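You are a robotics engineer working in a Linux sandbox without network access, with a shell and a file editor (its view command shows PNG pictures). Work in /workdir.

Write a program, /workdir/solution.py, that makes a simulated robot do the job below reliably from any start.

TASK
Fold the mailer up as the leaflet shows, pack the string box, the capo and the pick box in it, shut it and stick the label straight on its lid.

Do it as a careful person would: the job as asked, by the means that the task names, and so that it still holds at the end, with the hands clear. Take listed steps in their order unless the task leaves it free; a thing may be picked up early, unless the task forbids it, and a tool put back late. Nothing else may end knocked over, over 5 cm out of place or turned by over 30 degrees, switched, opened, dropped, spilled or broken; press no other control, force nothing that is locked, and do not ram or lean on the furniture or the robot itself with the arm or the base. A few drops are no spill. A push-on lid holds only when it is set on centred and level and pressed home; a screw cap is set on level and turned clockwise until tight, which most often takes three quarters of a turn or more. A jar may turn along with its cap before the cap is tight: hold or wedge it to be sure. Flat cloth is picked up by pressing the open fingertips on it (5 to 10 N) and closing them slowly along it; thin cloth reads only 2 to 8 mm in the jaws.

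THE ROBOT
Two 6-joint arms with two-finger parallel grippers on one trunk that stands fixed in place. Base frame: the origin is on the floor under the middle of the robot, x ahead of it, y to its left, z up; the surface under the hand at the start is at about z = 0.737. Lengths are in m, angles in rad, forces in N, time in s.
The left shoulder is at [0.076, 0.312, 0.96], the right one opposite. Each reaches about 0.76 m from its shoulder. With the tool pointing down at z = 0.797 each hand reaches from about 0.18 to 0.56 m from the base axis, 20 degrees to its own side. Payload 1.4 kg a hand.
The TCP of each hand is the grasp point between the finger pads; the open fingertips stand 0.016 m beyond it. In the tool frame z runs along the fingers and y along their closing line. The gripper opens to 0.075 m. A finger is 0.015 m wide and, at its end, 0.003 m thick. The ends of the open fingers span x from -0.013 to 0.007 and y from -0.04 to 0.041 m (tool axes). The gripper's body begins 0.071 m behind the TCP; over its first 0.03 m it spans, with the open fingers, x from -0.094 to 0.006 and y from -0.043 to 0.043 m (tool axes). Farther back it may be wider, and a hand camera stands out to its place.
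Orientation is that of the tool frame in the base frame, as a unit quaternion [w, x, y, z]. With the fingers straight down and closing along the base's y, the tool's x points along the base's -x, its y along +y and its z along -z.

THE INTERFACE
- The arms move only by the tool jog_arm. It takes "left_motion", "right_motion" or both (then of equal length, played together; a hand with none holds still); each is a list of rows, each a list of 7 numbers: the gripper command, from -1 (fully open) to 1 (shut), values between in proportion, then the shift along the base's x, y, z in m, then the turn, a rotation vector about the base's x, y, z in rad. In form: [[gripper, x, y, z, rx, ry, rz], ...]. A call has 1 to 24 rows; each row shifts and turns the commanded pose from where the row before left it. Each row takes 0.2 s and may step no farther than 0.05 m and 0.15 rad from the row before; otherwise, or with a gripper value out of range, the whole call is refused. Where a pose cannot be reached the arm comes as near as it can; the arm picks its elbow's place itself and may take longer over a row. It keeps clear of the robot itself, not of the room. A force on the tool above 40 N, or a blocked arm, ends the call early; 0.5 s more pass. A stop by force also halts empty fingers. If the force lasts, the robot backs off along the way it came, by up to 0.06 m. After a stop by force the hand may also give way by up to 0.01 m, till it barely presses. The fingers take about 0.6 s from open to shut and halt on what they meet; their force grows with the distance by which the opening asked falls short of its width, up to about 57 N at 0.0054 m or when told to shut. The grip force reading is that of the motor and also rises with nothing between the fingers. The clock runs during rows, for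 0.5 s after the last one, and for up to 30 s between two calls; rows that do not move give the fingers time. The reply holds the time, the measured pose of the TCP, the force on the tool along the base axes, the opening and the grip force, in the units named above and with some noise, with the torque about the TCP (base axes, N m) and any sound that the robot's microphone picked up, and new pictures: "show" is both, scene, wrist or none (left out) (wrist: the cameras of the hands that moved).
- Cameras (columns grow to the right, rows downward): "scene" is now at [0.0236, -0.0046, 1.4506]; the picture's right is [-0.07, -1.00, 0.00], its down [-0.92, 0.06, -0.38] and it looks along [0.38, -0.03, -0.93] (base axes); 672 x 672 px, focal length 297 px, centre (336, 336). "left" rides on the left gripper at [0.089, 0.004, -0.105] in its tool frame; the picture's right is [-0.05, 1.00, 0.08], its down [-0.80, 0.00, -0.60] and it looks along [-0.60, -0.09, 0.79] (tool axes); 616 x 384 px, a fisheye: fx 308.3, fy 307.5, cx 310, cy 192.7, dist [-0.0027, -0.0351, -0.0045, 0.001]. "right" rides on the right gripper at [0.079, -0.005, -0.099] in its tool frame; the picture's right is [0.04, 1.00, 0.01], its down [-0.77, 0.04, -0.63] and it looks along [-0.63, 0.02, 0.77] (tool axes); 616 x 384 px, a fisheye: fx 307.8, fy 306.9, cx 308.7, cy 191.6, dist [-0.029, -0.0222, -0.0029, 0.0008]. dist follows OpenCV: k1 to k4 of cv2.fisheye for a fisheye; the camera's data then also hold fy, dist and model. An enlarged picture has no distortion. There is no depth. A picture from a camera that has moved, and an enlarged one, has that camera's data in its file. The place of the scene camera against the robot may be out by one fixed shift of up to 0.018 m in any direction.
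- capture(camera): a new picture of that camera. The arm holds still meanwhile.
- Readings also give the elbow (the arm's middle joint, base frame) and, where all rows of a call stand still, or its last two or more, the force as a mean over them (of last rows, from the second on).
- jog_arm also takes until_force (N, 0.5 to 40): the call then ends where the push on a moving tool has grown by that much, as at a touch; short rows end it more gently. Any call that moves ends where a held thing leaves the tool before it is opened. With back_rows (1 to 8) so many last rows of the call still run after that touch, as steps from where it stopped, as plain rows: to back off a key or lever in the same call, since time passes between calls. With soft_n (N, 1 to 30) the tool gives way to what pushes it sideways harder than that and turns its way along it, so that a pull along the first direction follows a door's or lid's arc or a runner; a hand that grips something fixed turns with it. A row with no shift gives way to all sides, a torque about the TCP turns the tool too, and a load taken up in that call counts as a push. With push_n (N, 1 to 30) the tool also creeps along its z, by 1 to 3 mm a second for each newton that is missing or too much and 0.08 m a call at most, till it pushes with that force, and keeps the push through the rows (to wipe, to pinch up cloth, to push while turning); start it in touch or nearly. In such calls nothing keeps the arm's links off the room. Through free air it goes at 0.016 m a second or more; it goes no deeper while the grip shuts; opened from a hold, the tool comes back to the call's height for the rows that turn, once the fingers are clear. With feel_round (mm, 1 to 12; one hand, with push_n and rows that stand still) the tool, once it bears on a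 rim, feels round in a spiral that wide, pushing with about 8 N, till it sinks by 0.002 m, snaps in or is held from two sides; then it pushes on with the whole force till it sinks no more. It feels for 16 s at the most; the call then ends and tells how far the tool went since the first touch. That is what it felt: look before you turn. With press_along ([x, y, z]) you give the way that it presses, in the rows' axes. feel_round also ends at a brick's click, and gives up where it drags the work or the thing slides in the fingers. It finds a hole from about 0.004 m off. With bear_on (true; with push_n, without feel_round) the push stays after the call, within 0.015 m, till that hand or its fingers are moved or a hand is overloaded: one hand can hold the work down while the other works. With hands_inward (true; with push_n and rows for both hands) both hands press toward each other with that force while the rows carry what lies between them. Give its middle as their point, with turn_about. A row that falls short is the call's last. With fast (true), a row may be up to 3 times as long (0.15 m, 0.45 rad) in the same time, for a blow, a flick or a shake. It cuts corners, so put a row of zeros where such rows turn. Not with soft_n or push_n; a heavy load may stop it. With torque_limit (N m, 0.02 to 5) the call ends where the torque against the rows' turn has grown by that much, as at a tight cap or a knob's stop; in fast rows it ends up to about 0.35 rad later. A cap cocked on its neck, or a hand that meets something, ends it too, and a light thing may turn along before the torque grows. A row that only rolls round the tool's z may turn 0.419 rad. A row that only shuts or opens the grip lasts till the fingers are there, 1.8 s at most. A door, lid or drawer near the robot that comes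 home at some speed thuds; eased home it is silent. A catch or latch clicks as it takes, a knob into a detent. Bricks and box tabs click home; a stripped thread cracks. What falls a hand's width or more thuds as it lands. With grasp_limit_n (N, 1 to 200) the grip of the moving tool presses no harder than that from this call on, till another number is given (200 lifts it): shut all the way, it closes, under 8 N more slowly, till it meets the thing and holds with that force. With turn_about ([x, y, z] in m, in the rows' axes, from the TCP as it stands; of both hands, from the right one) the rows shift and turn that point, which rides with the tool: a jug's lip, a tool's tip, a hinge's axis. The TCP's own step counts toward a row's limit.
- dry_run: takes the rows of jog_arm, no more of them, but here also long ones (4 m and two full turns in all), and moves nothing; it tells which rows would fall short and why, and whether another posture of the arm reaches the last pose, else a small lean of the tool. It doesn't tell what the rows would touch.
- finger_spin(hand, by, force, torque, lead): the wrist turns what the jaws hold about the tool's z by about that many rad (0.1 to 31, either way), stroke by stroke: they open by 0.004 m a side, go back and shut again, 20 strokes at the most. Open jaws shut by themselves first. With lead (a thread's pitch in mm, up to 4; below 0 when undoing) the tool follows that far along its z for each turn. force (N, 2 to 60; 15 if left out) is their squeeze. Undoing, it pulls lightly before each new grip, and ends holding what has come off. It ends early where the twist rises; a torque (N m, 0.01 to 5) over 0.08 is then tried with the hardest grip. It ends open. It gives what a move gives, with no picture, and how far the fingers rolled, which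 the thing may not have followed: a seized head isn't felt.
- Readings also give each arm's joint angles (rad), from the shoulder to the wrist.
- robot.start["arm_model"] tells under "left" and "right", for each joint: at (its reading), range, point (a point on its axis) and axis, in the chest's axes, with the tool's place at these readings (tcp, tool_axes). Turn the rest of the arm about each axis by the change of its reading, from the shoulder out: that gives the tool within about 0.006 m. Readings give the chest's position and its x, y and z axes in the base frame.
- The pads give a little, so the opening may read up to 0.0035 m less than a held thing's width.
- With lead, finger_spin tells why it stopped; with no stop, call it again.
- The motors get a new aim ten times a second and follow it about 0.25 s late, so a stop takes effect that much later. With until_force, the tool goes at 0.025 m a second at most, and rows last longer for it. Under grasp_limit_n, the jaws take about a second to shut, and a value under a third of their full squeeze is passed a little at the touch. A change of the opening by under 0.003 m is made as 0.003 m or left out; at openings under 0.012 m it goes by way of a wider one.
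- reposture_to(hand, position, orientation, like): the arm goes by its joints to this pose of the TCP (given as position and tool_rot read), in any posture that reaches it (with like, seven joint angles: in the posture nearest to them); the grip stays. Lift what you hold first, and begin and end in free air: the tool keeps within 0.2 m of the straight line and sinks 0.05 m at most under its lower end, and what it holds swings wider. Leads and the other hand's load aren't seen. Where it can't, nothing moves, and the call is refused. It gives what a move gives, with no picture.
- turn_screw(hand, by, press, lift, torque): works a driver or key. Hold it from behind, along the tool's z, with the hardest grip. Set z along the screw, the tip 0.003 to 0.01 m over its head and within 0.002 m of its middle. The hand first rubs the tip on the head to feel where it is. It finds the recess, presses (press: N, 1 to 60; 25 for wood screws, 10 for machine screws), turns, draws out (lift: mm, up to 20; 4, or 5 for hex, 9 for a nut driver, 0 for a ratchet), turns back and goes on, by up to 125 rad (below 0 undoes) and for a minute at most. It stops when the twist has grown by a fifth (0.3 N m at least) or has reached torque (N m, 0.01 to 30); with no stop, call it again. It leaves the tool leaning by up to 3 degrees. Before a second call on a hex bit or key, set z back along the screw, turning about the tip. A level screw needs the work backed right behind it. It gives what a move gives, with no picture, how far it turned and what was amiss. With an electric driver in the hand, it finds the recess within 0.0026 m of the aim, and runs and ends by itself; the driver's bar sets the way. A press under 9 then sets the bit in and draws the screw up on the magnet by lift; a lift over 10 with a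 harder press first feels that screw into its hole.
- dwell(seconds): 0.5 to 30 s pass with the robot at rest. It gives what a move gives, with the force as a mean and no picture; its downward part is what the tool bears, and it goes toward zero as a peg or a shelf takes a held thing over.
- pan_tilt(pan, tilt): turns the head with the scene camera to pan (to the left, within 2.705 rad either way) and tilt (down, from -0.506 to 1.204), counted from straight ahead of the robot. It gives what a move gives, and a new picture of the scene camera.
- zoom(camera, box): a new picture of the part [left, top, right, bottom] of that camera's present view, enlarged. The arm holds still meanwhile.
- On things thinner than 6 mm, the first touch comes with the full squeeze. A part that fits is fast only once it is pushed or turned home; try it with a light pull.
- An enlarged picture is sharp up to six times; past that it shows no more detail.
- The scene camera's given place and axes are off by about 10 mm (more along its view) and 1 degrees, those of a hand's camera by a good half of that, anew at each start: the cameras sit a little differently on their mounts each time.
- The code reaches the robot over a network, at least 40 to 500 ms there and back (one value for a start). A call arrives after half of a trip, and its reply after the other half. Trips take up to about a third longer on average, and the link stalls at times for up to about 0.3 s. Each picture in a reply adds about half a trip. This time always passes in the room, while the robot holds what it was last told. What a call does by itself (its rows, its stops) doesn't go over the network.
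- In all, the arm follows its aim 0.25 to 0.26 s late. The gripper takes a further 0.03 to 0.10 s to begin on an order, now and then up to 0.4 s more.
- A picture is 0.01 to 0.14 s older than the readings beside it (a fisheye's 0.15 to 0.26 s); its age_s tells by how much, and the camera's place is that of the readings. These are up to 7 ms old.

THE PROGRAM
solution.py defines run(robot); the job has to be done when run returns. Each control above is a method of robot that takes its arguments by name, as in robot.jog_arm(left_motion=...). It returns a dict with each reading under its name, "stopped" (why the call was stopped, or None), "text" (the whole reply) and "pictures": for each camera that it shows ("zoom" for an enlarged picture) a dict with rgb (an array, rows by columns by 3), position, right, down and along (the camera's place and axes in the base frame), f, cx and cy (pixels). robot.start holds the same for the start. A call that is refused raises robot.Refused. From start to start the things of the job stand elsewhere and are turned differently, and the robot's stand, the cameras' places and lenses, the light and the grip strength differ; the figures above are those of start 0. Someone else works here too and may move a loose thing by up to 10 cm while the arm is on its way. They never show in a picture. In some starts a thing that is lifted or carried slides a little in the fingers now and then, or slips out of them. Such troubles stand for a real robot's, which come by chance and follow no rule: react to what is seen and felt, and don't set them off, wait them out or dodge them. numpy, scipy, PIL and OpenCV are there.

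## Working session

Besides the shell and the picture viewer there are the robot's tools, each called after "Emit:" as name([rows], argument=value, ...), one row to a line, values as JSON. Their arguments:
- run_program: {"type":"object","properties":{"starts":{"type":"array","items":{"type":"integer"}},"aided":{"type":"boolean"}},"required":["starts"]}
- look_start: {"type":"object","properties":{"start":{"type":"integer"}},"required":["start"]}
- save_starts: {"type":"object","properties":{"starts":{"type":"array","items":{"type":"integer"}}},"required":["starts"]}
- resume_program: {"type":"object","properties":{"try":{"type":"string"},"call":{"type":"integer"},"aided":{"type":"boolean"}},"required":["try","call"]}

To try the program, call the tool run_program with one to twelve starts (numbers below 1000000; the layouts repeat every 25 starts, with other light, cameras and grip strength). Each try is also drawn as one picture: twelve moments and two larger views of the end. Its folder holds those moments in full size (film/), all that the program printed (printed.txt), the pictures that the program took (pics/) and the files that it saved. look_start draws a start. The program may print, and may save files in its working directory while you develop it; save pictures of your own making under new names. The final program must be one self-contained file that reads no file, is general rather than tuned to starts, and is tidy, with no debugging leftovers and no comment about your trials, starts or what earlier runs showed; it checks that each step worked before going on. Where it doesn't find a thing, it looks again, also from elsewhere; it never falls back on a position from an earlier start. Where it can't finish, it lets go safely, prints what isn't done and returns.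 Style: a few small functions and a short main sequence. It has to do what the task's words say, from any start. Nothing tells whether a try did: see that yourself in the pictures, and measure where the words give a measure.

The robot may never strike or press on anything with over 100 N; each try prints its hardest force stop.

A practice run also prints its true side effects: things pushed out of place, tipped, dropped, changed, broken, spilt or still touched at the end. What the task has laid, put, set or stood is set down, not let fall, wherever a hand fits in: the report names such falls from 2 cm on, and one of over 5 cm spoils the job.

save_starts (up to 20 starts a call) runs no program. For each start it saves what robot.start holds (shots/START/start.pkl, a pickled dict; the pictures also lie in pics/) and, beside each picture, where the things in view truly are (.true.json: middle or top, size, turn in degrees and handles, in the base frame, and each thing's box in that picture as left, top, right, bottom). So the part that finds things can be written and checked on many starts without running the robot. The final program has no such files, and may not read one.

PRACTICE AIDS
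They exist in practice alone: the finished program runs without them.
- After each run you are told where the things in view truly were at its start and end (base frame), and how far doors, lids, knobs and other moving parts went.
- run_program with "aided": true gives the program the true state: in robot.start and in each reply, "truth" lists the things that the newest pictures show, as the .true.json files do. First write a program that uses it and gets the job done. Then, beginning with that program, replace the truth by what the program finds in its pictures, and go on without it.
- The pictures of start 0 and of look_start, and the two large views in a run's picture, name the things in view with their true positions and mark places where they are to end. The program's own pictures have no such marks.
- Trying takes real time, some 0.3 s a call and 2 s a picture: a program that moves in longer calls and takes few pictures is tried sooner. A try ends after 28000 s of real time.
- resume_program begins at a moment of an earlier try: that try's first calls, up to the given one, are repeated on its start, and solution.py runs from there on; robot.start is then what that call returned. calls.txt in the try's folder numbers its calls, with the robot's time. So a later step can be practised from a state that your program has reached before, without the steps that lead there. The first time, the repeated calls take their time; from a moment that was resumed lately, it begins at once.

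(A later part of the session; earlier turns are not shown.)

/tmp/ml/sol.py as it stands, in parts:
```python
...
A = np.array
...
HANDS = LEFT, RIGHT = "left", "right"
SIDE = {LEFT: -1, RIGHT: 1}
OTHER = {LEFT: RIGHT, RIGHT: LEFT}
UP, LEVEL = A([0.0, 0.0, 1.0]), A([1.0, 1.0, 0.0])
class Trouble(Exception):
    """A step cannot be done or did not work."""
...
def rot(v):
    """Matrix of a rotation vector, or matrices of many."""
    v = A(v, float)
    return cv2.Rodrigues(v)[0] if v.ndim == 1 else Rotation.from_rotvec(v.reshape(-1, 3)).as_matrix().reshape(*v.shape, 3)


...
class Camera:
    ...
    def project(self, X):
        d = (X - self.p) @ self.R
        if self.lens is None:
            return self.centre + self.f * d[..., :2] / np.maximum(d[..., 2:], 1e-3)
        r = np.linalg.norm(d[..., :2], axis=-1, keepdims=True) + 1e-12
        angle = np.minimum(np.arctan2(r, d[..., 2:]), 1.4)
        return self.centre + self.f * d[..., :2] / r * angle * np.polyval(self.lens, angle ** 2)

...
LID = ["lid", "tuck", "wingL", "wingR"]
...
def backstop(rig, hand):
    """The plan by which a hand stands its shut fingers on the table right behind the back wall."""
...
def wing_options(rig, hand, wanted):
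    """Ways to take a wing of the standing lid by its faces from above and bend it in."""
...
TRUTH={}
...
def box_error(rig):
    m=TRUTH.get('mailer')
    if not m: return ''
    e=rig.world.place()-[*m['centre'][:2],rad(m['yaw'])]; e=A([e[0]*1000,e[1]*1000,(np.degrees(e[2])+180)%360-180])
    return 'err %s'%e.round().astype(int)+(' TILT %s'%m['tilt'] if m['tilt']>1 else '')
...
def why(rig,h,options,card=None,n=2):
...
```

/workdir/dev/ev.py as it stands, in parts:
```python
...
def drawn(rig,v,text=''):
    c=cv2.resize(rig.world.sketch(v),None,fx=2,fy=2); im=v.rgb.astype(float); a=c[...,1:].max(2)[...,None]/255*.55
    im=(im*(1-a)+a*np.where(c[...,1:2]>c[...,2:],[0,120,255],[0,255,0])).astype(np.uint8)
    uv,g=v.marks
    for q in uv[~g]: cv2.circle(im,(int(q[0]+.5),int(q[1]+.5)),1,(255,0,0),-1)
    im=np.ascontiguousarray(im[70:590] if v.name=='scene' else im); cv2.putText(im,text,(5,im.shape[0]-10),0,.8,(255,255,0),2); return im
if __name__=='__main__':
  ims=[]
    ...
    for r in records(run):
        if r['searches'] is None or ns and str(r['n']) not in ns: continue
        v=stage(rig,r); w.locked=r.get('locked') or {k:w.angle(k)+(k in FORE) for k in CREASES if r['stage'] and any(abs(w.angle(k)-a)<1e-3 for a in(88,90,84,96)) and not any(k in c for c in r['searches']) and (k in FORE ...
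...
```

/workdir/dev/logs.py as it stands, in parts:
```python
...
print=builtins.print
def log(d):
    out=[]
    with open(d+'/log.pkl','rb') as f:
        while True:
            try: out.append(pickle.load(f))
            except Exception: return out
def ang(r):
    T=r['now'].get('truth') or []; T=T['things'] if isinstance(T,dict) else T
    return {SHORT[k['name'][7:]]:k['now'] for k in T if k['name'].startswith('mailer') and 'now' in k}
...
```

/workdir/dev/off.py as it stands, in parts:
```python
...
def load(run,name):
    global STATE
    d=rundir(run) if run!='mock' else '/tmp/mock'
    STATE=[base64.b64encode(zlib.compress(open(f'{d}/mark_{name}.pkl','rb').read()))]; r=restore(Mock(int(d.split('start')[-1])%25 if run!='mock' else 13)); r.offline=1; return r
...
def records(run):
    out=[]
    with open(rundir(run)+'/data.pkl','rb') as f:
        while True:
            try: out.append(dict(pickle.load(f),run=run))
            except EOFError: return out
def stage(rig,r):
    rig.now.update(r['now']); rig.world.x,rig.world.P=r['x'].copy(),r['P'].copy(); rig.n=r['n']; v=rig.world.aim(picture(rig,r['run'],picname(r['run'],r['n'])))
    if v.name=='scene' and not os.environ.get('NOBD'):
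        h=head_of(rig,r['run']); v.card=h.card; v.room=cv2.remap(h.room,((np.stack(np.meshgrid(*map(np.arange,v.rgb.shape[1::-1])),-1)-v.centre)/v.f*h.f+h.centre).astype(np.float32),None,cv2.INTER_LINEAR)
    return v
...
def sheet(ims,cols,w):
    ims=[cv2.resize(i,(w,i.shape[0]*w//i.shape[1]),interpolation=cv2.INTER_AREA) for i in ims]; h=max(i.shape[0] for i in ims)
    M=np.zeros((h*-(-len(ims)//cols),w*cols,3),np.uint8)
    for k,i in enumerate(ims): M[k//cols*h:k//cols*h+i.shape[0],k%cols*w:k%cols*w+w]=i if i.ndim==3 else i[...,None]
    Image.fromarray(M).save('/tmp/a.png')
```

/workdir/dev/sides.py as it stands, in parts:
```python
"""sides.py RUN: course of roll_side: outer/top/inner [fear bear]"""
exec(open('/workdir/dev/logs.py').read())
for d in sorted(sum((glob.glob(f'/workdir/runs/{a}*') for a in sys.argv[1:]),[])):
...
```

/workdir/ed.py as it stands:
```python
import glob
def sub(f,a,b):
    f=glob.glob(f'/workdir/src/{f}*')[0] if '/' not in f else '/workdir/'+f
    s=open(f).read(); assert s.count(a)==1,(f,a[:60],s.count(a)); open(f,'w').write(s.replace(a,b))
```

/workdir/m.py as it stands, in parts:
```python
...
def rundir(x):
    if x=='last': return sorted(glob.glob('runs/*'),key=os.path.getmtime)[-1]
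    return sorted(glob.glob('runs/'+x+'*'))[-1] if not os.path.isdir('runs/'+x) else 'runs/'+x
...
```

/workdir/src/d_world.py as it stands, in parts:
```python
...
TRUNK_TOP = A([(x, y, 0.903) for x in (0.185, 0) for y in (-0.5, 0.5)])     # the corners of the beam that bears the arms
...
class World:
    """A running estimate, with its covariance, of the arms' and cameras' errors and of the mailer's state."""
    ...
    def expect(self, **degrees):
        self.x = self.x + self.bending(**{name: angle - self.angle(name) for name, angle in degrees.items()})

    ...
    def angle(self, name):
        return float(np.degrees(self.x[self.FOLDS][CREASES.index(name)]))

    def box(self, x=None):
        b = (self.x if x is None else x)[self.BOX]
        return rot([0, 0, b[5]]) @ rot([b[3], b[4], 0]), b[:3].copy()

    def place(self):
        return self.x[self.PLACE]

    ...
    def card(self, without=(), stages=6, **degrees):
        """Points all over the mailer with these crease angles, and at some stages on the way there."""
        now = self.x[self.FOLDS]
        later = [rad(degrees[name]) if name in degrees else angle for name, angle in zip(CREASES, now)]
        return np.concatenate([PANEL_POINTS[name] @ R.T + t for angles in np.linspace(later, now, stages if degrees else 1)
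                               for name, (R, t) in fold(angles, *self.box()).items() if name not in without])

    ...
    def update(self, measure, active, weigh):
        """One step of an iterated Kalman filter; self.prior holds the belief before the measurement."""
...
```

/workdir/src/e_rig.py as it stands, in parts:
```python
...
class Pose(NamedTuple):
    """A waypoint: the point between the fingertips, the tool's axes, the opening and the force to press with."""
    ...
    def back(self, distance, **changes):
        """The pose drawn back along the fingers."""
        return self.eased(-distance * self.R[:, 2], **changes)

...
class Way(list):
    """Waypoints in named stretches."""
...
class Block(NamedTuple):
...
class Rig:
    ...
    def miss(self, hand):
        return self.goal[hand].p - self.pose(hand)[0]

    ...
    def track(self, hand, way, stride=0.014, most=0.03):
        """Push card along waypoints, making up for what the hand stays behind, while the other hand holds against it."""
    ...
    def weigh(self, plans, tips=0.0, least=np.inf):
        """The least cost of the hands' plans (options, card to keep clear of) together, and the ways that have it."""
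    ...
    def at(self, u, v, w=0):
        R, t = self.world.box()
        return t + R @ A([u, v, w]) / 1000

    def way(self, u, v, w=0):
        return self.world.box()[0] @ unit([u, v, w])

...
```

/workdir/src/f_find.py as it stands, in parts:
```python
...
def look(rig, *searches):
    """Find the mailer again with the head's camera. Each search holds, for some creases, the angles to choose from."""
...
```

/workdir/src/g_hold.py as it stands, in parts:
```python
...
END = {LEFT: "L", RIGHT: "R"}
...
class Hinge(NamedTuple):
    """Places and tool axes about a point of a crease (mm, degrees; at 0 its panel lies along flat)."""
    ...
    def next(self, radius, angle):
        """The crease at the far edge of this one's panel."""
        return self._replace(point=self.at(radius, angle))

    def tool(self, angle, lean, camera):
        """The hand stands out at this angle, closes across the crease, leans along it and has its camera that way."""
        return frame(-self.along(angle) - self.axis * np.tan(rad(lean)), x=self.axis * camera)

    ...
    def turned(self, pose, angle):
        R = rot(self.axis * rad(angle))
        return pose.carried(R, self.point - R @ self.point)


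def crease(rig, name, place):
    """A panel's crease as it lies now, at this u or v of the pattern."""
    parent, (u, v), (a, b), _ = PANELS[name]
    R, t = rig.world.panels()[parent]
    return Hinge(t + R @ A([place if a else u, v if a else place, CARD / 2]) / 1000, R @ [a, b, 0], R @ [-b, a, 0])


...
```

```bash
cd /workdir; sed -n 480,495p runs/121_start67/calls.txt | cut -c1-120; sed -n 40,70p dev/off.py; cat > /tmp/q30.py <<'EOF'
exec(open('/workdir/dev/ev.py').read().split("if __name__")[0]); exec(open('/workdir/dev/logs.py').read().split('\n',1)[1])
run='121_start67'; rig=load(run,max(m for m in (int(f.split('_')[-1][:-4]) for f in glob.glob(rundir(run)+'/mark_*')) if m<480)); w=rig.world
r=[r for r in records(run) if r['searches'] is not None][-1]; L={q['n']:q for q in log(rundir(run))}
ns=[n for n in range(485,493) if L[n]['control']=='zoom']; print(ns, r['n']); ims=[]
w.locked=r['locked']; w.x,w.P=r['x'].copy(),r['P'].copy(); TRUTH['mailer']=r['box']
def cv(c,h):
    n=ns.pop(0); x,P=w.x,w.P; v=stage(rig,dict(r,n=n,now=L[n]['now'])); w.x,w.P=x,P; return v
rig.close_view=cv; rig.park=lambda *a:0
f0=World.find
def f(self,v,*a,**k):
    ok=f0(self,v,*a,**k); print(ok,'%.2f'%v.share,box_error(rig)); v.rgb=np.where(v.hands[...,None]>0,v.rgb//2,v.rgb); ims.append(drawn(rig,v)); return ok
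World.find=f
try: look(rig,*r['searches'])
except Exception as e: print(repr(e))
sheet(ims,3,500)
EOF
python3 /tmp/q30.py
```

```text
480 1021.8 s jog_arm
481 1024.0 s jog_arm
482 1030.0 s jog_arm
483 1030.3 s zoom
484 1034.5 s jog_arm
485 1034.8 s zoom
486 1044.9 s zoom
487 1047.6 s jog_arm
488 1047.9 s zoom
489 1066.0 s zoom
490 1069.9 s jog_arm
491 1070.3 s zoom
492 1085.6 s zoom
    HEADS.clear(); HEADS[run]=r.head; return r.head
def picname(run,n):
    d=rundir(run); calls=[int(l.split()[0]) for l in open(d+'/calls.txt') if l.split()[3] in('zoom','capture','pan_tilt')]
    pics=sorted((os.path.basename(f)[:-4] for f in glob.glob(d+'/pics/*.png') if '/000_' not in f),key=lambda s:int(s.split('_')[0]))
    return pics[calls.index(n)-len(calls)]
def sheet(ims,cols,w):
    ims=[cv2.resize(i,(w,i.shape[0]*w//i.shape[1]),interpolation=cv2.INTER_AREA) for i in ims]; h=max(i.shape[0] for i in ims)
    M=np.zeros((h*-(-len(ims)//cols),w*cols,3),np.uint8)
    for k,i in enumerate(ims): M[k//cols*h:k//cols*h+i.shape[0],k%cols*w:k%cols*w+w]=i if i.ndim==3 else i[...,None]
    Image.fromarray(M).save('/tmp/a.png')
[485, 486, 488, 489, 491, 492] 483
False 0.17 err [ 0 19 -5]
True 0.58 err [0 1 0]
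True 0.61 err [0 1 0]
  look (0.297 -0.167 -5) err [0 1 0] 
```

View /tmp/a.png

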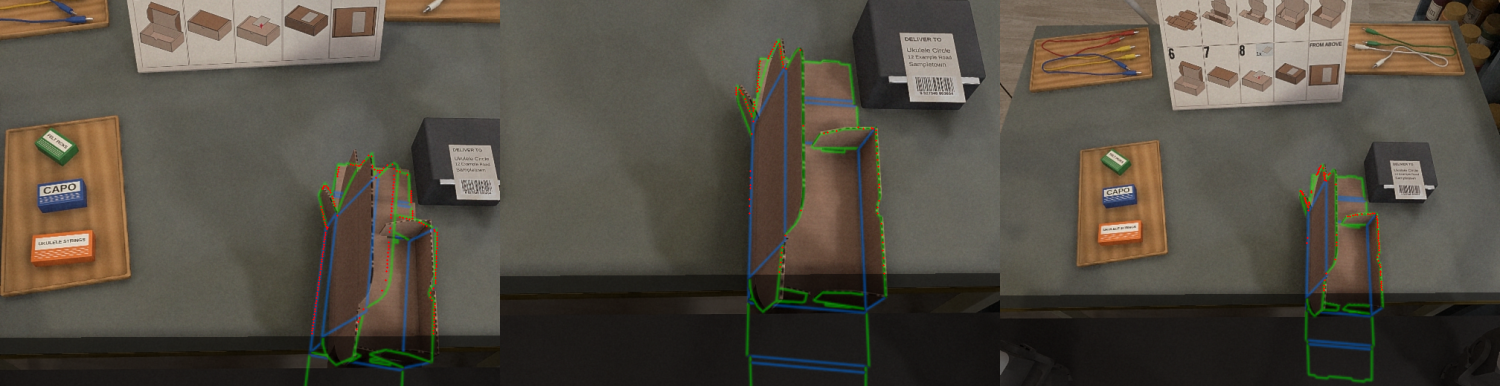

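```bash
cd /workdir; cat >> /tmp/q30.py <<'EOF'
n=488; v=stage(rig,dict(r,n=n,now=L[n]['now'])); im=np.clip((v.rgb/255.)**.55*255,0,255).astype(np.uint8)
for x in(.1,.12,.14,.16,.185):
    a,b=v.project(A([[x,-.1,.903],[x,-.0,.903]])); cv2.line(im,tuple(np.int32(a)),tuple(np.int32(b)),(255,0,0),1); cv2.putText(im,str(x),tuple(np.int32(b)-[45,0]),0,.4,(255,255,0))
sheet([im[330:]],1,1000)
EOF
python3 /tmp/q30.py
```

```text
[485, 486, 488, 489, 491, 492] 483
False 0.17 err [ 0 19 -5]
True 0.58 err [0 1 0]
True 0.61 err [0 1 0]
  look (0.297 -0.167 -5) err [0 1 0] 
```

View /tmp/a.png

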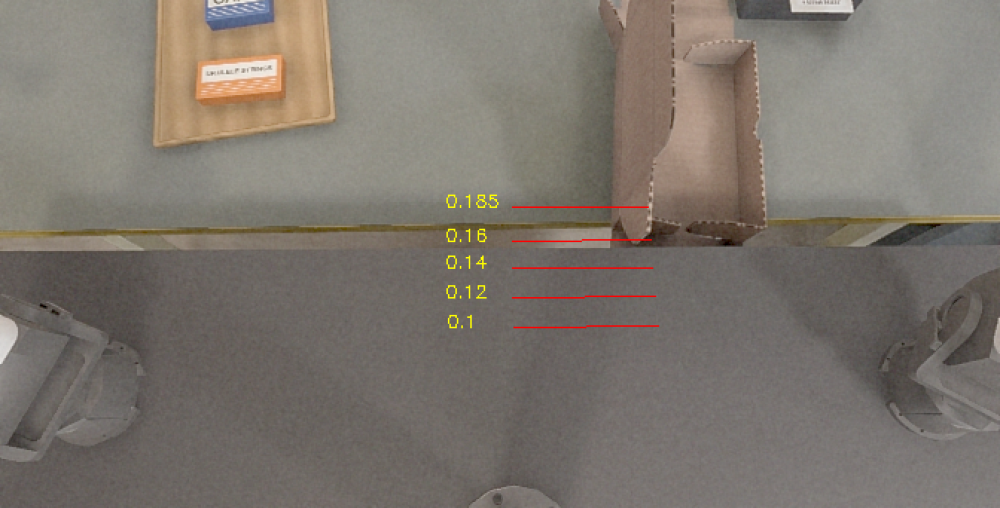

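```bash
cd /workdir; cat > /tmp/e1.py <<'EOF'
from ed import sub
sub('d_','''for x in (0.185, 0) for y in (-0.5, 0.5)])     # the corners of the beam that bears the arms''','''for x in (0.155, 0) for y in (-0.5, 0.5)])     # the corners of the plate that bears the arms''')
sub('e_','''Block((TRUNK_TOP[0] - 0.035) * UP, np.eye(3), np.abs([*TRUNK_TOP[0, :2], 0.035]))''','''Block((TRUNK_TOP[1] - 0.035) * UP, np.eye(3), TRUNK_TOP[1] * LEVEL + [0.03, 0, 0.035])''')
EOF
PYTHONPATH=. python3 /tmp/e1.py; python3 /tmp/q30.py; python3 /tmp/q24.py
```

```text
[485, 486, 488, 489, 491, 492] 483
False 0.28 err [ 3 13 -4]
True 0.57 err [0 2 0]
True 0.58 err [0 1 0]
  look (0.297 -0.167 -5) err [0 1 0] 
120/54 wingR 150>87~86 lid -1 back 89 goal r29 a154 v198 tool 154 lean 50 | is r30 a148 v202 tool 155 lean 50 [-1.2, -1.1, 1.6]
120/54 wingL 142>82~82 lid -2 back 89 goal r29 a146 v198 tool 146 lean 50 | is r30 a140 v198 tool 147 lean 51 [-0.6, 1.5, -0.4]
120/61 wingR 147>85~84 lid -3 back 89 goal r29 a154 v198 tool 154 lean 50 | is r32 a144 v198 tool 155 lean 51 [-1.5, -1.3, -1.0]
120/61 wingL 147>86~85 lid -2 back 89 goal r29 a154 v198 tool 154 lean 50 | is r31 a145 v203 tool 155 lean 50 [-0.9, 1.3, 1.1]
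120/66 wingR 139>81~81 lid -3 back 89 goal r29 a146 v198 tool 146 lean 65 | is r32 a135 v201 tool 148 lean 66 [-1.4, -1.1, -0.1]
120/66 wingL 142>82~82 lid -4 back 89 goal r29 a146 v198 tool 146 lean 50 | is r30 a141 v197 tool 146 lean 50 [-0.1, 0.0, -0.4]
120/67 wingR 140>82~81 lid -1 back 89 goal r29 a146 v198 tool 146 lean 50 | is r31 a141 v198 tool 146 lean 51 [0.0, 0.7, 1.4]
120/67 wingL 141>82~82 lid -3 back 90 goal r29 a146 v198 tool 146 lean 65 | is r31 a137 v200 tool 148 lean 66 [-0.5, 0.6, 0.6]
120/72 wingR 147>86~84 lid -2 back 90 goal r29 a154 v198 tool 154 lean 50 | is r31 a143 v202 tool 154 lean 50 [-1.4, -1.0, 0.3]
120/72 wingL 139>80~79 lid -2 back 90 goal r29 a146 v198 tool 146 lean 65 | is r31 a140 v203 tool 147 lean 65 [-1.4, -1.1, 3.4]
120/73 wingR 148>86~85 lid -1 back 89 goal r29 a154 v198 tool 154 lean 50 | is r31 a143 v200 tool 155 lean 51 [-0.7, -0.3, 0.8]
120/73 wingL 142>83~81 lid -2 back 90 goal r29 a146 v198 tool 146 lean 50 | is r30 a146 v201 tool 146 lean 50 [-1.4, 0.6, 0.3]
120/8 wingR 141>82~82 lid -1 back 89 goal r29 a146 v198 tool 146 lean 50 | is r31 a142 v200 tool 147 lean 50 [-1.1, 0.2, 1.6]
120/8 wingL 147>86~86 lid -2 back 89 goal r29 a154 v198 tool 154 lean 65 | is r34 a144 v200 tool 155 lean 66 [-0.6, 1.0, 0.5]
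121/54 wingR 148>86~85 lid -1 back 89 goal r29 a154 v198 tool 154 lean 50 | is r30 a143 v201 tool 155 lean 50 [-1.3, -1.6, 0.6]
121/54 wingL 141>82~81 lid -2 back 90 goal r29 a146 v198 tool 146 lean 50 | is r30 a137 v201 tool 146 lean 50 [-1.2, 0.3, 1.1]
121/60 wingR 139>80~82 lid -1 back 89 goal r29 a146 v198 tool 146 lean 58 | is r31 a137 v201 tool 147 lean 58 [-0.6, -2.0, 0.5]
121/60 wingL 142>82~82 lid -2 back 89 goal r29 a146 v198 tool 146 lean 50 | is r30 a139 v199 tool 146 lean 50 [-1.2, 1.3, 1.2]
121/61 wingR 140>81~81 lid -2 back 89 goal r29 a146 v198 tool 146 lean 50 | is r31 a141 v200 tool 146 lean 50 [-0.7, -0.7, 1.1]
121/61 wingL 141>82~82 lid -2 back 89 goal r29 a146 v198 tool 146 lean 50 | is r29 a140 v201 tool 147 lean 50 [-1.0, 1.1, 0.9]
121/69 wingR 138>80~80 lid -2 back 89 goal r29 a146 v198 tool 146 lean 65 | is r32 a137 v199 tool 147 lean 65 [-1.5, 0.5, 0.2]
121/69 wingL 150>87~86 lid -2 back 90 goal r29 a154 v198 tool 154 lean 50 | is r30 a147 v198 tool 155 lean 50 [-0.8, 1.8, 0.3]
121/71 wingR 140>81~80 lid -2 back 89 goal r29 a146 v198 tool 146 lean 50 | is r30 a137 v197 tool 147 lean 51 [-1.0, -0.2, 0.5]
121/71 wingL 143>83~84 lid -3 back 89 goal r29 a154 v198 tool 154 lean 65 | is r34 a135 v198 tool 157 lean 66 [-1.4, 0.8, -1.0]
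121/72 wingR 149>86~84 lid -2 back 89 goal r29 a154 v198 tool 154 lean 50 | is r30 a147 v202 tool 154 lean 50 [-1.1, -0.1, 2.9]
121/77 wingR 140>81~79 lid -3 back 89 goal r29 a146 v198 tool 146 lean 50 | is r32 a137 v198 tool 147 lean 51 [-0.7, -0.3, -1.2]
121/77 wingL 144>84~85 lid -4 back 89 goal r29 a154 v198 tool 154 lean 65 | is r36 a135 v199 tool 157 lean 66 [-1.7, 0.3, 0.0]
121/84 wingR 139>81~81 lid -1 back 89 goal r29 a146 v198 tool 146 lean 50 | is r31 a136 v201 tool 147 lean 50 [-0.7, -0.6, -0.2]
121/84 wingL 142>82~82 lid -2 back 90 goal r29 a146 v198 tool 146 lean 50 | is r31 a141 v200 tool 147 lean 50 [-1.0, 1.2, 0.2]
121/89 wingR 146>85~84 lid -2 back 90 goal r29 a154 v198 tool 154 lean 50 | is r31 a140 v201 tool 155 lean 50 [-1.5, 0.4, 1.1]
121/89 wingL 146>85~84 lid -2 back 90 goal r29 a154 v198 tool 154 lean 50 | is r30 a146 v198 tool 155 lean 51 [-1.5, -0.1, -0.2]
121/90 wingR 141>82~81 lid -0 back 89 goal r29 a146 v198 tool 146 lean 50 | is r30 a142 v201 tool 146 lean 50 [-0.6, -0.2, 2.4]
121/90 wingL 140>81~80 lid -2 back 90 goal r29 a146 v198 tool 146 lean 58 | is r32 a134 v201 tool 147 lean 58 [-1.1, 0.9, 0.4]
121/99 wingR 149>87~86 lid -1 back 89 goal r29 a154 v198 tool 154 lean 50 | is r29 a150 v198 tool 152 lean 50 [-1.1, 0.6, 2.7]
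121/99 wingL 137>79~81 lid -3 back 90 goal r29 a146 v198 tool 146 lean 65 | is r33 a135 v202 tool 148 lean 65 [-1.2, 0.9, 1.2]
```

```bash
cd /workdir; cat > /tmp/q31.py <<'EOF'
exec(open('/workdir/dev/logs.py').read())
for run in('121_start69','121_start99','121_start61','121_start90'):
    L=log(rundir(run)); seen=set()
    for i,r in enumerate(L):
        pass
    tr=open(rundir(run)+'/trace.txt').read().split('\n')
    for l in tr:
        if 'wing' in l and ' - ' in l:
            n=int(l.split()[0]); hand=LEFT if 'left' in l else RIGHT
            rig=load(run,n); o=list(wing_options(rig,hand,154)); card=rig.world.card(LID)
            print(run,l, rig.world.place().round(2))
            print('  ',[round(float(rig.weigh({hand:([x],card),OTHER[hand]:backstop(rig,OTHER[hand])})[0]-x[0]),1) for x in o])
            why(rig,hand,o[:1],card)
EOF
python3 /tmp/q31.py
```

```text
121_start69 569 - folding the lid's right wing 0 t=1049 [ 0.3  0.  -1.8]
   [inf, inf, inf, inf, inf, 12.9]
   why r 0 cost inf d0.0 slack -244@9/5 table 145@1/3 robot 10@5/26 card 89@6/3 | [ 88  34 138] t39@-88 c@-88
121_start69 586 - folding the lid's left wing 0 t=1088 [ 0.3  0.  -1.9]
   [36.6, 36.6, 35.0, 35.0, 34.7, 34.7]
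   why l 0 cost 5.4 d0.0 slack 37@0/3 table 145@1/2 card 89@6/2 | [-88  35 139] t39@-92 c@-92
121_start99 862 - folding the lid's right wing 0 t=1600 [ 0.4  0.  -1.6]
   [inf, inf, inf, inf, inf, inf]
   why r 0 cost inf d0.0 slack -997@9/2 table 125@9/2 robot 6@9/29 card 68@9/2 | [ 88  36 139] t39@-88 c@-88
121_start99 890 - folding the lid's left wing 0 t=1665 [ 0.4 -0.  -1.4]
   [inf, inf, inf, inf, inf, 11.7]
   why l 0 cost inf d0.0 slack -161@9/3 table 145@1/2 robot 19@6/26 card 89@6/2 | [-88  34 139] t39@-91 c@-91
121_start61 552 - folding the lid's right wing 0 t=1120 [ 0.4 -0.  -1.6]
   [inf, 9.5, 13.3, 8.9, 10.0, 8.9]
   why r 0 cost inf d0.0 slack -36@9/3 table 145@1/3 card 89@6/3 | [ 88  34 138] t39@-88 c@-88
121_start61 569 - folding the lid's left wing 0 t=1161 [ 0.4 -0.  -1.6]
   [inf, 8.7, inf, 8.1, inf, 8.0]
   why l 0 cost inf d0.0 slack -6@9/3 table 145@1/2 card 89@6/2 | [-88  35 139] t38@-92 c@-92
121_start90 559 - folding the lid's right wing 0 t=1117 [ 0.4  0.  -1.6]
   [inf, inf, inf, inf, inf, inf]
   why r 0 cost inf d0.0 slack -452@9/3 table 143@9/2 card 88@9/2 | [ 88  35 138] t39@-88 c@-88
121_start90 587 - folding the lid's left wing 0 t=1180 [ 0.4  0.  -1.4]
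   [inf, 16.3, inf, 11.7, 15.1, 10.6]
   why l 0 cost inf d0.0 slack -124@9/3 table 145@1/2 card 89@6/2 | [-88  34 138] t39@-92 c@-92
```

```bash
cd /workdir; cat > /tmp/q31.py <<'EOF'
exec(open('/workdir/dev/logs.py').read())
for d in sorted(glob.glob('/workdir/runs/121_start*')):
    run=d[14:]
    tr=open(rundir(run)+'/trace.txt').read().split('\n')
    for l in tr:
        if 'wing 0' in l and ' - ' in l:
            n=int(l.split()[0]); hand=LEFT if 'left' in l else RIGHT
            rig=load(run,n); card=rig.world.card(LID); out=[]
            for h,a,ws in((hand,0,(154,130)),(OTHER[hand],0,(154,)),(OTHER[hand],80,(157,))):
              for w in ws:
                rig.world.expect(**{'wing'+END[hand]:a}); o=list(wing_options(rig,hand,w))
                c=A([rig.weigh({h:([x],card),OTHER[h]:backstop(rig,OTHER[h])})[0]-x[0] for x in o]).reshape(3,2)
                out.append(c.min(0).round())
            print(run[9:],hand[0],'%.2f %.2f %.2f'%tuple(rig.world.place()),*out)
EOF
python3 /tmp/q31.py
```

```text
54 r 0.44 -0.10 -1.56 [45. 45.] [45. 45.] [inf inf] [inf inf]
54 l 0.39 -0.08 -1.56 [inf inf] [10.  9.] [inf inf] [19. 19.]
60 r 0.39 0.00 -1.57 [inf  9.] [7. 7.] [inf inf] [inf inf]
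60 l 0.39 0.01 -1.62 [9. 7.] [7. 7.] [inf inf] [inf inf]
61 r 0.39 -0.00 -1.59 [10.  9.] [9. 9.] [inf inf] [inf inf]
61 l 0.39 -0.00 -1.63 [inf  8.] [7. 7.] [inf inf] [inf inf]
69 r 0.35 0.00 -1.84 [inf 13.] [9. 9.] [inf inf] [inf inf]
69 l 0.35 0.01 -1.91 [36. 36.] [36. 36.] [inf inf] [inf inf]
71 r 0.41 0.04 -1.43 [inf inf] [8. 8.] [inf inf] [inf inf]
71 l 0.37 0.02 -1.45 [10.  9.] [9. 9.] [inf inf] [inf inf]
72 r 0.43 -0.04 -1.68 [inf inf] [inf inf] [inf inf] [inf inf]
72 l 0.38 -0.06 -1.58 [inf inf] [12. 12.] [inf inf] [18. 18.]
77 r 0.40 0.08 -1.54 [inf inf] [9. 9.] [inf inf] [10. 10.]
77 l 0.35 0.07 -1.30 [14. 12.] [12. 12.] [inf inf] [inf inf]
84 r 0.41 0.04 -1.43 [inf 11.] [7. 7.] [inf inf] [58. 58.]
84 l 0.41 0.04 -1.45 [16. 12.] [12. 12.] [inf inf] [inf inf]
89 r 0.37 0.00 -1.85 [inf 24.] [21. 21.] [inf inf] [31. 31.]
89 l 0.35 -0.05 -1.63 [inf inf] [inf inf] [inf inf] [41. 41.]
90 r 0.41 0.02 -1.58 [inf inf] [9. 9.] [inf inf] [32. 32.]
90 l 0.38 0.01 -1.44 [15. 11.] [11. 11.] [inf inf] [inf inf]
99 r 0.44 0.03 -1.65 [inf inf] [inf inf] [inf inf] [16. 16.]
99 l 0.36 -0.01 -1.38 [inf 12.] [9. 9.] [inf inf] [36. 36.]
```

```bash
cd /workdir; cat > /tmp/q32.py <<'EOF'
exec(open('/workdir/dev/logs.py').read())
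def mb(r):
    T=r['now'].get('truth') or []; T=T['things'] if isinstance(T,dict) else T
    return next((k for k in T if k['name']=='mailer'),None)
for d in sorted(glob.glob('/workdir/runs/121_start*')):
    T={}; L=log(d); M=None
    for i,r in enumerate(L):
        P=dict(T); T.update(ang(r)); M=mb(r) or M
        for k,h in(('wingL',LEFT),('wingR',RIGHT)):
            if T.get(k,0)>125 and P[k]<110:
                w=World.__new__(World); w.x=r['x']; R,t=w.box(); e=(A(M['centre'])-t)@R*1000
                print(d[23:],k,'%.0f'%T[k],'box',e.round(),'yaw %.1f'%(SIDE[h]*(M['yaw']-np.degrees(w.x[47]))),'tilt',M['tilt'],'lid %.0f back %.0f'%(T['lid'],T['back']),'gap',r['now'][h+'_finger_gap'],r['now'][h+'_wrist_torque'])
EOF
python3 /tmp/q32.py
```

```text
54 wingR 148 box [-4.  1.  2.] yaw -6.0 tilt 1 lid -1 back 89 gap 0.0022 [0.17, 0.06, 0.04]
54 wingL 141 box [3. 1. 1.] yaw -3.8 tilt 0 lid -2 back 90 gap 0.0019 [0.02, -0.01, -0.06]
60 wingR 139 box [-6.  1.  1.] yaw -6.1 tilt 0 lid -1 back 89 gap 0.0021 [0.16, 0.01, 0.07]
60 wingL 142 box [3. 2. 1.] yaw -3.9 tilt 0 lid -2 back 89 gap 0.0021 [-0.19, 0.02, -0.08]
61 wingR 140 box [-8.  3.  2.] yaw -4.5 tilt 0 lid -2 back 89 gap 0.0022 [-0.02, 0.01, 0.09]
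61 wingL 141 box [4. 2. 3.] yaw -4.2 tilt 0 lid -2 back 89 gap 0.0022 [-0.23, 0.01, -0.03]
69 wingR 138 box [-9.  1.  1.] yaw -6.8 tilt 0 lid -2 back 89 gap 0.0022 [0.18, -0.02, 0.12]
69 wingL 150 box [ 5. -0.  2.] yaw -3.7 tilt 0 lid -2 back 90 gap 0.0022 [-0.09, -0.05, -0.04]
71 wingR 140 box [-3.  2.  2.] yaw -5.1 tilt 0 lid -1 back 89 gap 0.002 [0.18, 0.02, 0.05]
71 wingL 143 box [ 9. -3.  4.] yaw -8.5 tilt 1 lid -3 back 89 gap 0.002 [-0.12, 0.01, -0.16]
72 wingR 149 box [-3.  3.  2.] yaw -3.9 tilt 0 lid -2 back 89 gap 0.0022 [0.03, -0.02, 0.12]
77 wingR 140 box [-6.  0.  2.] yaw -5.5 tilt 0 lid -2 back 89 gap 0.0021 [0.07, 0.02, 0.04]
77 wingL 144 box [10. -5.  3.] yaw -7.6 tilt 0 lid -4 back 89 gap 0.0021 [-0.18, -0.03, -0.2]
84 wingR 139 box [-5.  1.  2.] yaw -5.9 tilt 1 lid -1 back 89 gap 0.002 [0.1, 0.06, 0.1]
84 wingL 142 box [4. 1. 1.] yaw -4.1 tilt 0 lid -2 back 90 gap 0.002 [-0.19, -0.04, -0.06]
89 wingR 146 box [-7.  1.  2.] yaw -6.7 tilt 1 lid -2 back 90 gap 0.0021 [0.19, -0.02, 0.09]
89 wingL 146 box [5. 5. 1.] yaw -6.3 tilt 0 lid -2 back 90 gap 0.0021 [-0.15, -0.01, -0.08]
90 wingR 141 box [-3.  4.  1.] yaw -3.8 tilt 0 lid -0 back 89 gap 0.0019 [0.06, -0.01, 0.08]
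90 wingL 140 box [ 5. -2.  2.] yaw -4.7 tilt 0 lid -2 back 90 gap 0.0023 [-0.13, -0.01, -0.07]
99 wingR 149 box [-0.  6.  3.] yaw -2.3 tilt 1 lid -1 back 89 gap 0.0022 [0.0, 0.01, 0.09]
99 wingL 137 box [9. 1. 2.] yaw -7.2 tilt 0 lid -3 back 90 gap 0.0022 [-0.14, -0.06, -0.06]
```

```bash
cd /workdir; cat /tmp/q23.py; ./tr 121_start69 600 720 | cut -c1-200
```

```text
exec(open('/workdir/dev/logs.py').read())
for d in sorted(glob.glob('/workdir/runs/1[012][0-9]_start*')):
    if not os.path.exists(d+'/log.pkl'): continue
    T={}; L=log(d); out=[]
    for i,r in enumerate(L):
        P=dict(T); T.update(ang(r)); by=[b.split(':')[0] for b in r['by']]
        if by==['lead_lid_down','travel'] or by==['lead_lid_down','settle']: W=dict(T)
        if by[-1]=='lead_lid_down' and any(g[3][2]<-3 for g in r['goal'].values()) and not any(g[3][2]<-3 for g in L[i+1]['goal'].values()):
            h=[h for h in HANDS if r['goal'][h][3][2]<-3][0]; N=dict(T); N.update(ang(L[i+1]))
            R,t=rot([0,0,r['x'][47]]),r['x'][42:45]; p=(r['pose'][h][0]-t)@R*1000
            print(d[14:],r['n'],'before',' '.join('%.0f'%W.get(k,0) for k in('tuck','wingL','wingR')),'| press',' '.join('%s %.1f'%(k,T.get(k,0)) for k in('lid','back','front','tuck','wingL','wingR')),p.round(),r['now'][h+'_wrist_force'],'=> %.1f'%N['lid'],[re.findall('heard:.*',q['now']['text']) for q in L[i-4:i+2] if 'heard' in q['now']['text']])
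608 done F1/1 err [-1 3 1] 
612 look (0.372 0.117 -83) innerL=85~96 topL=94~84
625 peak err [ 0 5 -4] tuck=-14 wingL=150
626 done F2/10 err [-3 5 -2] tuck=-11 wingL=87
630 look (0.374 0.110 -82) innerL=85~96 topL=94~84
630 - lid's tuck flap 0
642 peak err [-3 0 0] lid=-4 tuck=84
643 done F2/12 err [-3 2 0] lid=0 tuck=48
647 look (0.377 0.108 -83) innerL=85~96 topL=94~84
647 - shutting the lid 0
667 peak err [3 0 0] back=91 lid=20 tuck=164
668 done F6/12 err [4 0 0] lid=9 tuck=96
672 look (0.373 0.108 -83) innerL=85~96 topL=94~84
673 flush False lid None
673 - shutting the lid 1
691 ! stopped in row 3 (left hand): the held thing left the tool; the commanded pose is now the []
710 peak err [25 8 0] TILT 32 back=86 lid=58 topR=88 tuck=106 wingR=88
711 done F19/2 err [92 3 0] TILT 5 back=89 lid=15 tuck=96 wingR=80
715 look (0.321 0.213 -47) innerL=85~96 lid=28 topL=94~84 tuck=94~97 wingL=87~81
716 flush False lid 27.7
716 - shutting the lid 2
716 here inf -> goal (0.39 0.16 -90) dislike 1
716 MOVE to (0.375 0.160 -73) 
719 no room
719 shutting the lid: a hand meets something on its way in
720 done F1/6 err [-24 -28 -4] innerR=90 lid=32 tuck=114
```

```bash
cd /workdir; cat > /tmp/q33.py <<'EOF'
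exec(open('/workdir/dev/logs.py').read())
for d in sorted(glob.glob('/workdir/runs/12[0-9]_start*')):
    T={}; L=log(d); out=[]; last=None
    for i,r in enumerate(L):
        T.update(ang(r)); by=[b.split(':')[0] for b in r['by']]
        if by==['lead_lid_down','track'] and L[i+1]['by']!=r['by']:
            h=min(HANDS,key=lambda h:np.linalg.norm(r['goal'][h][0]-r['x'][42:45])); R=rot([0,0,r['x'][47]])
            out.append('%d lid %.0f miss %s trim %s F %s'%(r['n'],T['lid'],((r['goal'][h][0]-r['pose'][h][0])@R*1000).round(),(r['trim'][h]@R*1000).round(),(r['now'][h+'_wrist_force']@R).round()))
    if out: print(d[14:].replace('_start','/'),' | '.join(out))
EOF
python3 /tmp/q33.py; python3 /tmp/q23.py
```

```text
120/54 758 lid 55 miss [-0. -2.  0.] trim [ 6. -6. -9.] F [0. 0. 2.] | 769 lid 88 miss [ 0. -3. -1.] trim [  4. -15. -10.] F [0. 1. 3.]
120/66 715 lid 57 miss [-1. -2. -1.] trim [-5. -6. -8.] F [ 1. -0.  1.] | 730 lid 86 miss [-1. -2. -3.] trim [ -9. -18. -22.] F [-3. -2.  9.] | 793 lid 59 miss [0. 2. 1.] trim [2. 1. 0.] F [ 0.  1. -0.] | 803 lid 87 miss [-1. -2. -2.] trim [ -4. -10.  -8.] F [-0.  0.  4.]
120/73 808 lid 54 miss [ 2. -1. -2.] trim [ 8. -7. -8.] F [-1.  0.  1.] | 819 lid 89 miss [-1. -2. -0.] trim [  4. -12.  -9.] F [ 1. -0.  3.]
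120/8 776 lid 53 miss [-2. -1. -1.] trim [ -7.  -9. -10.] F [2. 2. 1.] | 785 lid 88 miss [-0. -0. -1.] trim [ -8. -12. -11.] F [-1.  0.  3.]
121/54 726 lid 49 miss [ 0. -0.  0.] trim [  4. -15. -13.] F [-0.  1.  3.] | 734 lid 85 miss [-0. -4. -2.] trim [  5. -17.  -9.] F [0. 1. 5.]
121/60 616 lid 55 miss [-0. -0. -1.] trim [ -8. -12.  -9.] F [1. 1. 1.] | 625 lid 89 miss [-0. -3. -1.] trim [ -9. -17. -11.] F [-1.  1.  4.]
121/61 663 lid 52 miss [-2. -1. -1.] trim [ -5. -11. -10.] F [-0.  1.  2.] | 674 lid 90 miss [ 2. -1. -2.] trim [ -8. -14.  -9.] F [-1.  0.  3.]
121/69 690 lid 28 miss [ -6. -10.  -9.] trim [-13. -21. -17.] F [-1.  2.  4.] | 709 lid 44 miss [-7. -7. -9.] trim [-16. -15. -20.] F [0. 2. 6.] | 735 lid 52 miss [ 0. -2. -1.] trim [ 1.  1. -2.] F [0. 0. 2.] | 743 lid 86 miss [-2. -1. -0.] trim [-3. -9. -5.] F [0. 1. 2.]
121/71 685 lid 50 miss [-2. -1. -1.] trim [ -6. -13. -14.] F [1. 1. 3.] | 695 lid 90 miss [ 1. -1.  0.] trim [-11. -17. -12.] F [-1.  0.  2.]
121/77 765 lid 46 miss [-3.  2. -2.] trim [-10. -13. -12.] F [1. 1. 3.] | 774 lid 89 miss [ 3. -1. -0.] trim [-15. -11. -11.] F [0. 0. 3.]
121/84 701 lid 47 miss [-2.  2. -2.] trim [-12. -21. -18.] F [2. 2. 3.] | 711 lid 91 miss [ 2. -0.  1.] trim [-12. -16. -13.] F [-1.  0.  4.]
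121/89 859 lid 47 miss [-0.  0. -1.] trim [ -6. -18. -15.] F [1. 1. 1.] | 867 lid 86 miss [ 1. -3. -1.] trim [ -6. -15. -10.] F [-0.  1.  3.]
121/90 661 lid 47 miss [-3.  0. -1.] trim [-10. -16. -16.] F [1. 2. 3.] | 672 lid 89 miss [-1. -2.  0.] trim [ -9. -10.  -7.] F [0. 1. 3.]
121/99 963 lid 54 miss [-2. -2. -1.] trim [-6. -2. -7.] F [1. 0. 2.] | 975 lid 88 miss [ 2. -2. -2.] trim [-2. -9. -7.] F [-2. -1.  3.]
118_start13 636 before 84 82 84 | press lid 90.9 back 90.6 front 89.1 tuck 88.7 wingL 87.8 wingR 88.9 [ -2. -57.  57.] [0.2, 1.1, 8.0] => 90.8 []
118_start20 745 before 90 85 83 | press lid 90.8 back 91.4 front 89.1 tuck 89.3 wingL 87.7 wingR 88.9 [ -1. -59.  54.] [-0.6, 0.3, 8.0] => 90.8 []
118_start3 741 before 87 85 85 | press lid 90.8 back 91.4 front 89.1 tuck 89.0 wingL 87.8 wingR 88.9 [ -2. -59.  54.] [0.1, 1.4, 8.5] => 90.8 []
120_start54 770 before 83 82 87 | press lid 90.8 back 91.4 front 89.0 tuck 88.7 wingL 88.9 wingR 88.9 [  2. -59.  52.] [0.6, -0.3, 6.8] => 90.8 []
120_start66 731 before 85 82 82 | press lid 86.6 back 90.2 front 91.4 tuck 45.9 wingL 87.8 wingR 88.7 [  1. -55.  62.] [-1.9, 1.8, 13.8] => 56.0 []
120_start66 804 before 100 86 86 | press lid 91.0 back 89.7 front 89.3 tuck 95.6 wingL 88.0 wingR 88.9 [ -1. -57.  54.] [1.2, 0.3, 9.1] => 90.9 []
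120_start73 820 before 85 83 86 | press lid 90.8 back 90.7 front 89.0 tuck 88.7 wingL 87.8 wingR 88.9 [  2. -58.  55.] [-1.2, -1.2, 9.2] => 90.8 []
120_start8 786 before 86 86 82 | press lid 90.8 back 90.9 front 89.1 tuck 89.0 wingL 88.9 wingR 88.9 [ -1. -59.  54.] [0.0, 0.8, 8.2] => 90.8 []
121_start54 735 before 101 82 86 | press lid 91.1 back 91.4 front 89.3 tuck 98.1 wingL 87.8 wingR 88.9 [  3. -60.  53.] [0.7, 0.1, 6.9] => 90.7 []
121_start60 626 before 92 82 80 | press lid 90.8 back 91.4 front 89.0 tuck 88.7 wingL 88.9 wingR 88.5 [ -1. -57.  56.] [0.1, 1.1, 10.8] => 90.8 []
121_start61 675 before 91 82 81 | press lid 90.8 back 91.4 front 89.0 tuck 88.7 wingL 88.9 wingR 88.9 [ -3. -59.  54.] [-0.3, 1.5, 9.6] => 90.8 []
121_start69 710 before 96 87 80 | press lid 58.2 back 85.7 front 90.1 tuck 105.6 wingL 87.6 wingR 87.6 [ 6.  4. 79.] [-0.2, 2.0, 19.2] => 15.2 []
121_start69 744 before 96 87 80 | press lid 89.7 back 90.9 front 89.2 tuck 95.0 wingL 88.8 wingR 88.8 [  1. -56.  55.] [1.8, 0.8, 2.0] => 55.3 []
121_start71 696 before 96 83 81 | press lid 90.9 back 91.4 front 89.2 tuck 94.4 wingL 88.9 wingR 88.9 [ -2. -58.  55.] [0.8, 0.2, 6.6] => 90.8 []
121_start77 775 before 100 84 81 | press lid 91.0 back 91.4 front 89.3 tuck 95.7 wingL 88.1 wingR 88.9 [ -4. -57.  56.] [-0.3, 0.2, 7.1] => 90.9 []
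121_start84 712 before 103 82 81 | press lid 90.9 back 91.4 front 89.2 tuck 93.9 wingL 88.0 wingR 88.5 [ -2. -58.  55.] [-1.0, 0.2, 8.0] => 90.8 []
121_start89 868 before 99 85 85 | press lid 91.1 back 91.4 front 89.3 tuck 97.4 wingL 88.6 wingR 88.9 [ -3. -59.  53.] [1.5, 0.2, 5.6] => 90.9 []
121_start90 673 before 101 81 82 | press lid 91.0 back 91.4 front 89.3 tuck 95.6 wingL 87.8 wingR 88.9 [ -0. -57.  56.] [0.6, 0.0, 8.5] => 90.9 []
121_start99 976 before 87 79 87 | press lid 90.9 back 91.4 front 89.1 tuck 88.7 wingL 87.8 wingR 88.9 [ -3. -57.  55.] [-0.3, 1.9, 7.2] => 90.8 []
```

```bash
cd /workdir; cat > /tmp/e1.py <<'EOF'
from ed import sub
sub('k_','''    """Ways to take a wing of the standing lid by its faces from above and bend it in."""
    name, s = "wing" + END[hand], SIDE[hand]
    wing, start = crease(rig, name, 198), rig.world.angle(name)
    for lean, peak in product((50, 58, 65), (wanted, wanted - 8)):
        def held(angle, gap=0.0):
            return Pose(wing.at(29, angle), wing.tool(angle, -s * lean, s), gap)
        yield (lean - 50) / 4 + (wanted - peak) / 2, Way(
            pinch=[held(start, 0.04).back(0.05), held(start, 0.04), held(start)], bend=[held(angle) for angle in np.linspace(start, peak, 8)[1:]],
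''','''    """Ways to take a wing of the standing lid by its faces from above and bend it in, swinging the mailer round the backstop to meet it."""
    name, s = "wing" + END[hand], SIDE[hand]
    wing, start, pivot = crease(rig, name, 198), rig.world.angle(name), Hinge(rig.at(-s * 43, 64), s * UP, rig.way(s, 0))
    for lean, swing in product((50, 58, 65), (4, 10, 16)):
        def held(angle, gap=0.0):
            return Pose(wing.at(29, angle), wing.tool(angle, -s * lean, s), gap)
        yield (lean - 50) / 3 + (swing / 8) ** 2, Way(
            pinch=[held(start, 0.04).back(0.05), held(start, 0.04), held(start)],
            bend=[pivot.turned(held(angle), turn) for angle, turn in np.linspace((start, 0), (wanted, swing), 8)[1:]],
''')
sub('k_','peak + 6 * tries','peak + 5 * tries')
sub('k_','least - 3 * tries','least - 2 * tries')
sub('k_','wing_options, 154, 79)','wing_options, 155, 82)')
sub('k_','world.expect(**{name: least + 5})','world.expect(**{name: least + 4})')
sub('k_','''    rig.track(hand, way.lower)
''','''    rig.track(hand, way.lower)
    if np.linalg.norm(rig.miss(hand)) > 0.01:
        raise Trouble("the lid catches on a wall")
''')
sub('k_','force=-5 * UP','force=-9 * UP')
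EOF
PYTHONPATH=. python3 /tmp/e1.py
cat > /tmp/q31.py <<'EOF'
exec(open('/workdir/dev/logs.py').read())
for d in sorted(glob.glob('/workdir/runs/121_start*')):
    run=d[14:]
    tr=open(rundir(run)+'/trace.txt').read().split('\n')
    for l in tr:
        if 'wing 0' in l and ' - ' in l:
            n=int(l.split()[0]); hand=LEFT if 'left' in l else RIGHT
            rig=load(run,n); card=rig.world.card(LID); h=hand; o=list(wing_options(rig,hand,155))
            c=A([rig.weigh({h:([x],card),OTHER[h]:backstop(rig,OTHER[h])})[0] for x in o])
            print(run[9:],hand[0],'%.2f %.2f %.2f'%tuple(rig.world.place()),c.round())
EOF
python3 /tmp/q31.py; ./tr 121_start99 500 760 | cut -c1-170
```

```text
54 r 0.44 -0.10 -1.56 [45. 46. 49. 46. 48. 50. 49. 50. 53.]
54 l 0.39 -0.08 -1.56 [inf inf inf inf inf inf inf inf inf]
60 r 0.39 0.00 -1.57 [inf inf 12. inf 17. 15. inf 18. 19.]
60 l 0.39 0.01 -1.62 [13.  9. 11. 13. 12. 14. 14. 14. 16.]
61 r 0.39 -0.00 -1.59 [inf 12. 13. 14. 13. 16. 15. 15. 18.]
61 l 0.39 -0.00 -1.63 [inf 12. 11. inf 15. 15. 19. 18. 19.]
69 r 0.35 0.00 -1.84 [inf inf 24. inf 19. 17. inf 17. 18.]
69 l 0.35 0.01 -1.91 [37. 38. 41. 38. 39. 42. 40. 41. 44.]
71 r 0.41 0.04 -1.43 [inf inf inf inf inf inf inf inf inf]
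71 l 0.37 0.02 -1.45 [15. 12. 13. 13. 14. 16. 15. 16. 18.]
72 r 0.43 -0.04 -1.68 [inf inf inf inf inf inf inf inf inf]
72 l 0.38 -0.06 -1.58 [inf inf inf inf inf inf inf inf inf]
77 r 0.40 0.08 -1.54 [inf inf inf inf inf inf inf inf inf]
77 l 0.35 0.07 -1.30 [inf 15. 16. 17. 16. 18. 17. 18. 21.]
84 r 0.41 0.04 -1.43 [inf inf 15. inf inf inf inf inf inf]
84 l 0.41 0.04 -1.45 [inf 17. 16. 21. 18. 19. 20. 20. 21.]
89 r 0.37 0.00 -1.85 [inf inf inf inf inf 31. 33. 30. 31.]
89 l 0.35 -0.05 -1.63 [inf inf inf inf inf inf inf inf inf]
90 r 0.41 0.02 -1.58 [inf inf inf inf inf inf inf inf inf]
90 l 0.38 0.01 -1.44 [inf 17. 15. 19. 16. 17. 17. 17. 20.]
99 r 0.44 0.03 -1.65 [inf inf inf inf inf inf inf inf inf]
99 l 0.36 -0.01 -1.38 [inf inf inf inf inf 20. inf 20. 20.]
519 right side wall: a flap does not come up from the table
520 done F32/10 err [-4 20 0] innerL=92 topL=88
524 - right side wall 1
524 plan 19 6s r[195 -8 25] t10@-53 c@-91 | l[-95 -50 73] t26@-90 c@-90
555 right side wall: a flap does not come up from the table
556 done F30/12 err [-5 20 0] innerL=88 topL=93
560 - right side wall 2
560 plan 20 5s r[195 -8 25] t10@-53 c@-91 | l[-95 -50 73] t26@-90 c@-90
600 right side wall: a flap does not come up from the table
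601 done F32/12 err [-5 14 0] 
605 - right side wall 3
605 plan 20 6s r[195 -8 25] t10@-53 c@-91 | l[-95 -50 73] t26@-90 c@-90
627 prised err [-4 2 -2] innerR=2
628 r at [163 -8 27] e [-5 0 3] F [1 0 0] trim [0 0 0] gap 0.0
630 nopinch (0.448 0.043 -92) err [-4 2 -2] innerR=-1
630 right side wall: the fingers close on nothing
631 done F32/12 err [-4 2 -2] 
635 - right side wall 4
635 plan 23 6s r[195 -8 25] t10@-53 c@-91 | l[-95 -50 73] t26@-90 c@-90
674 right side wall: a flap does not come up from the table
675 done F32/10 err [-4 14 -2] 
679 - right side wall 5
679 plan 20 6s r[195 -8 25] t10@-53 c@-91 | l[-95 -50 73] t26@-90 c@-90
715 right side wall: a flap does not come up from the table
716 done F32/15 err [-3 9 -1] 
720 - right side wall 6
720 plan 22 6s r[195 -8 25] t10@-53 c@-91 | l[-95 -50 73] t26@-90 c@-90
737 prised 
738 r at [164 -6 27] e [-5 -2 4] F [0 0 0] trim [0 0 0] gap 0.0
740 nopinch (0.447 0.033 -93) 
740 right side wall: the fingers close on nothing
741 done F32/12 
745 - right side wall 7
745 plan 23 6s r[195 -8 25] t10@-53 c@-91 | l[-95 -50 73] t26@-90 c@-90
```

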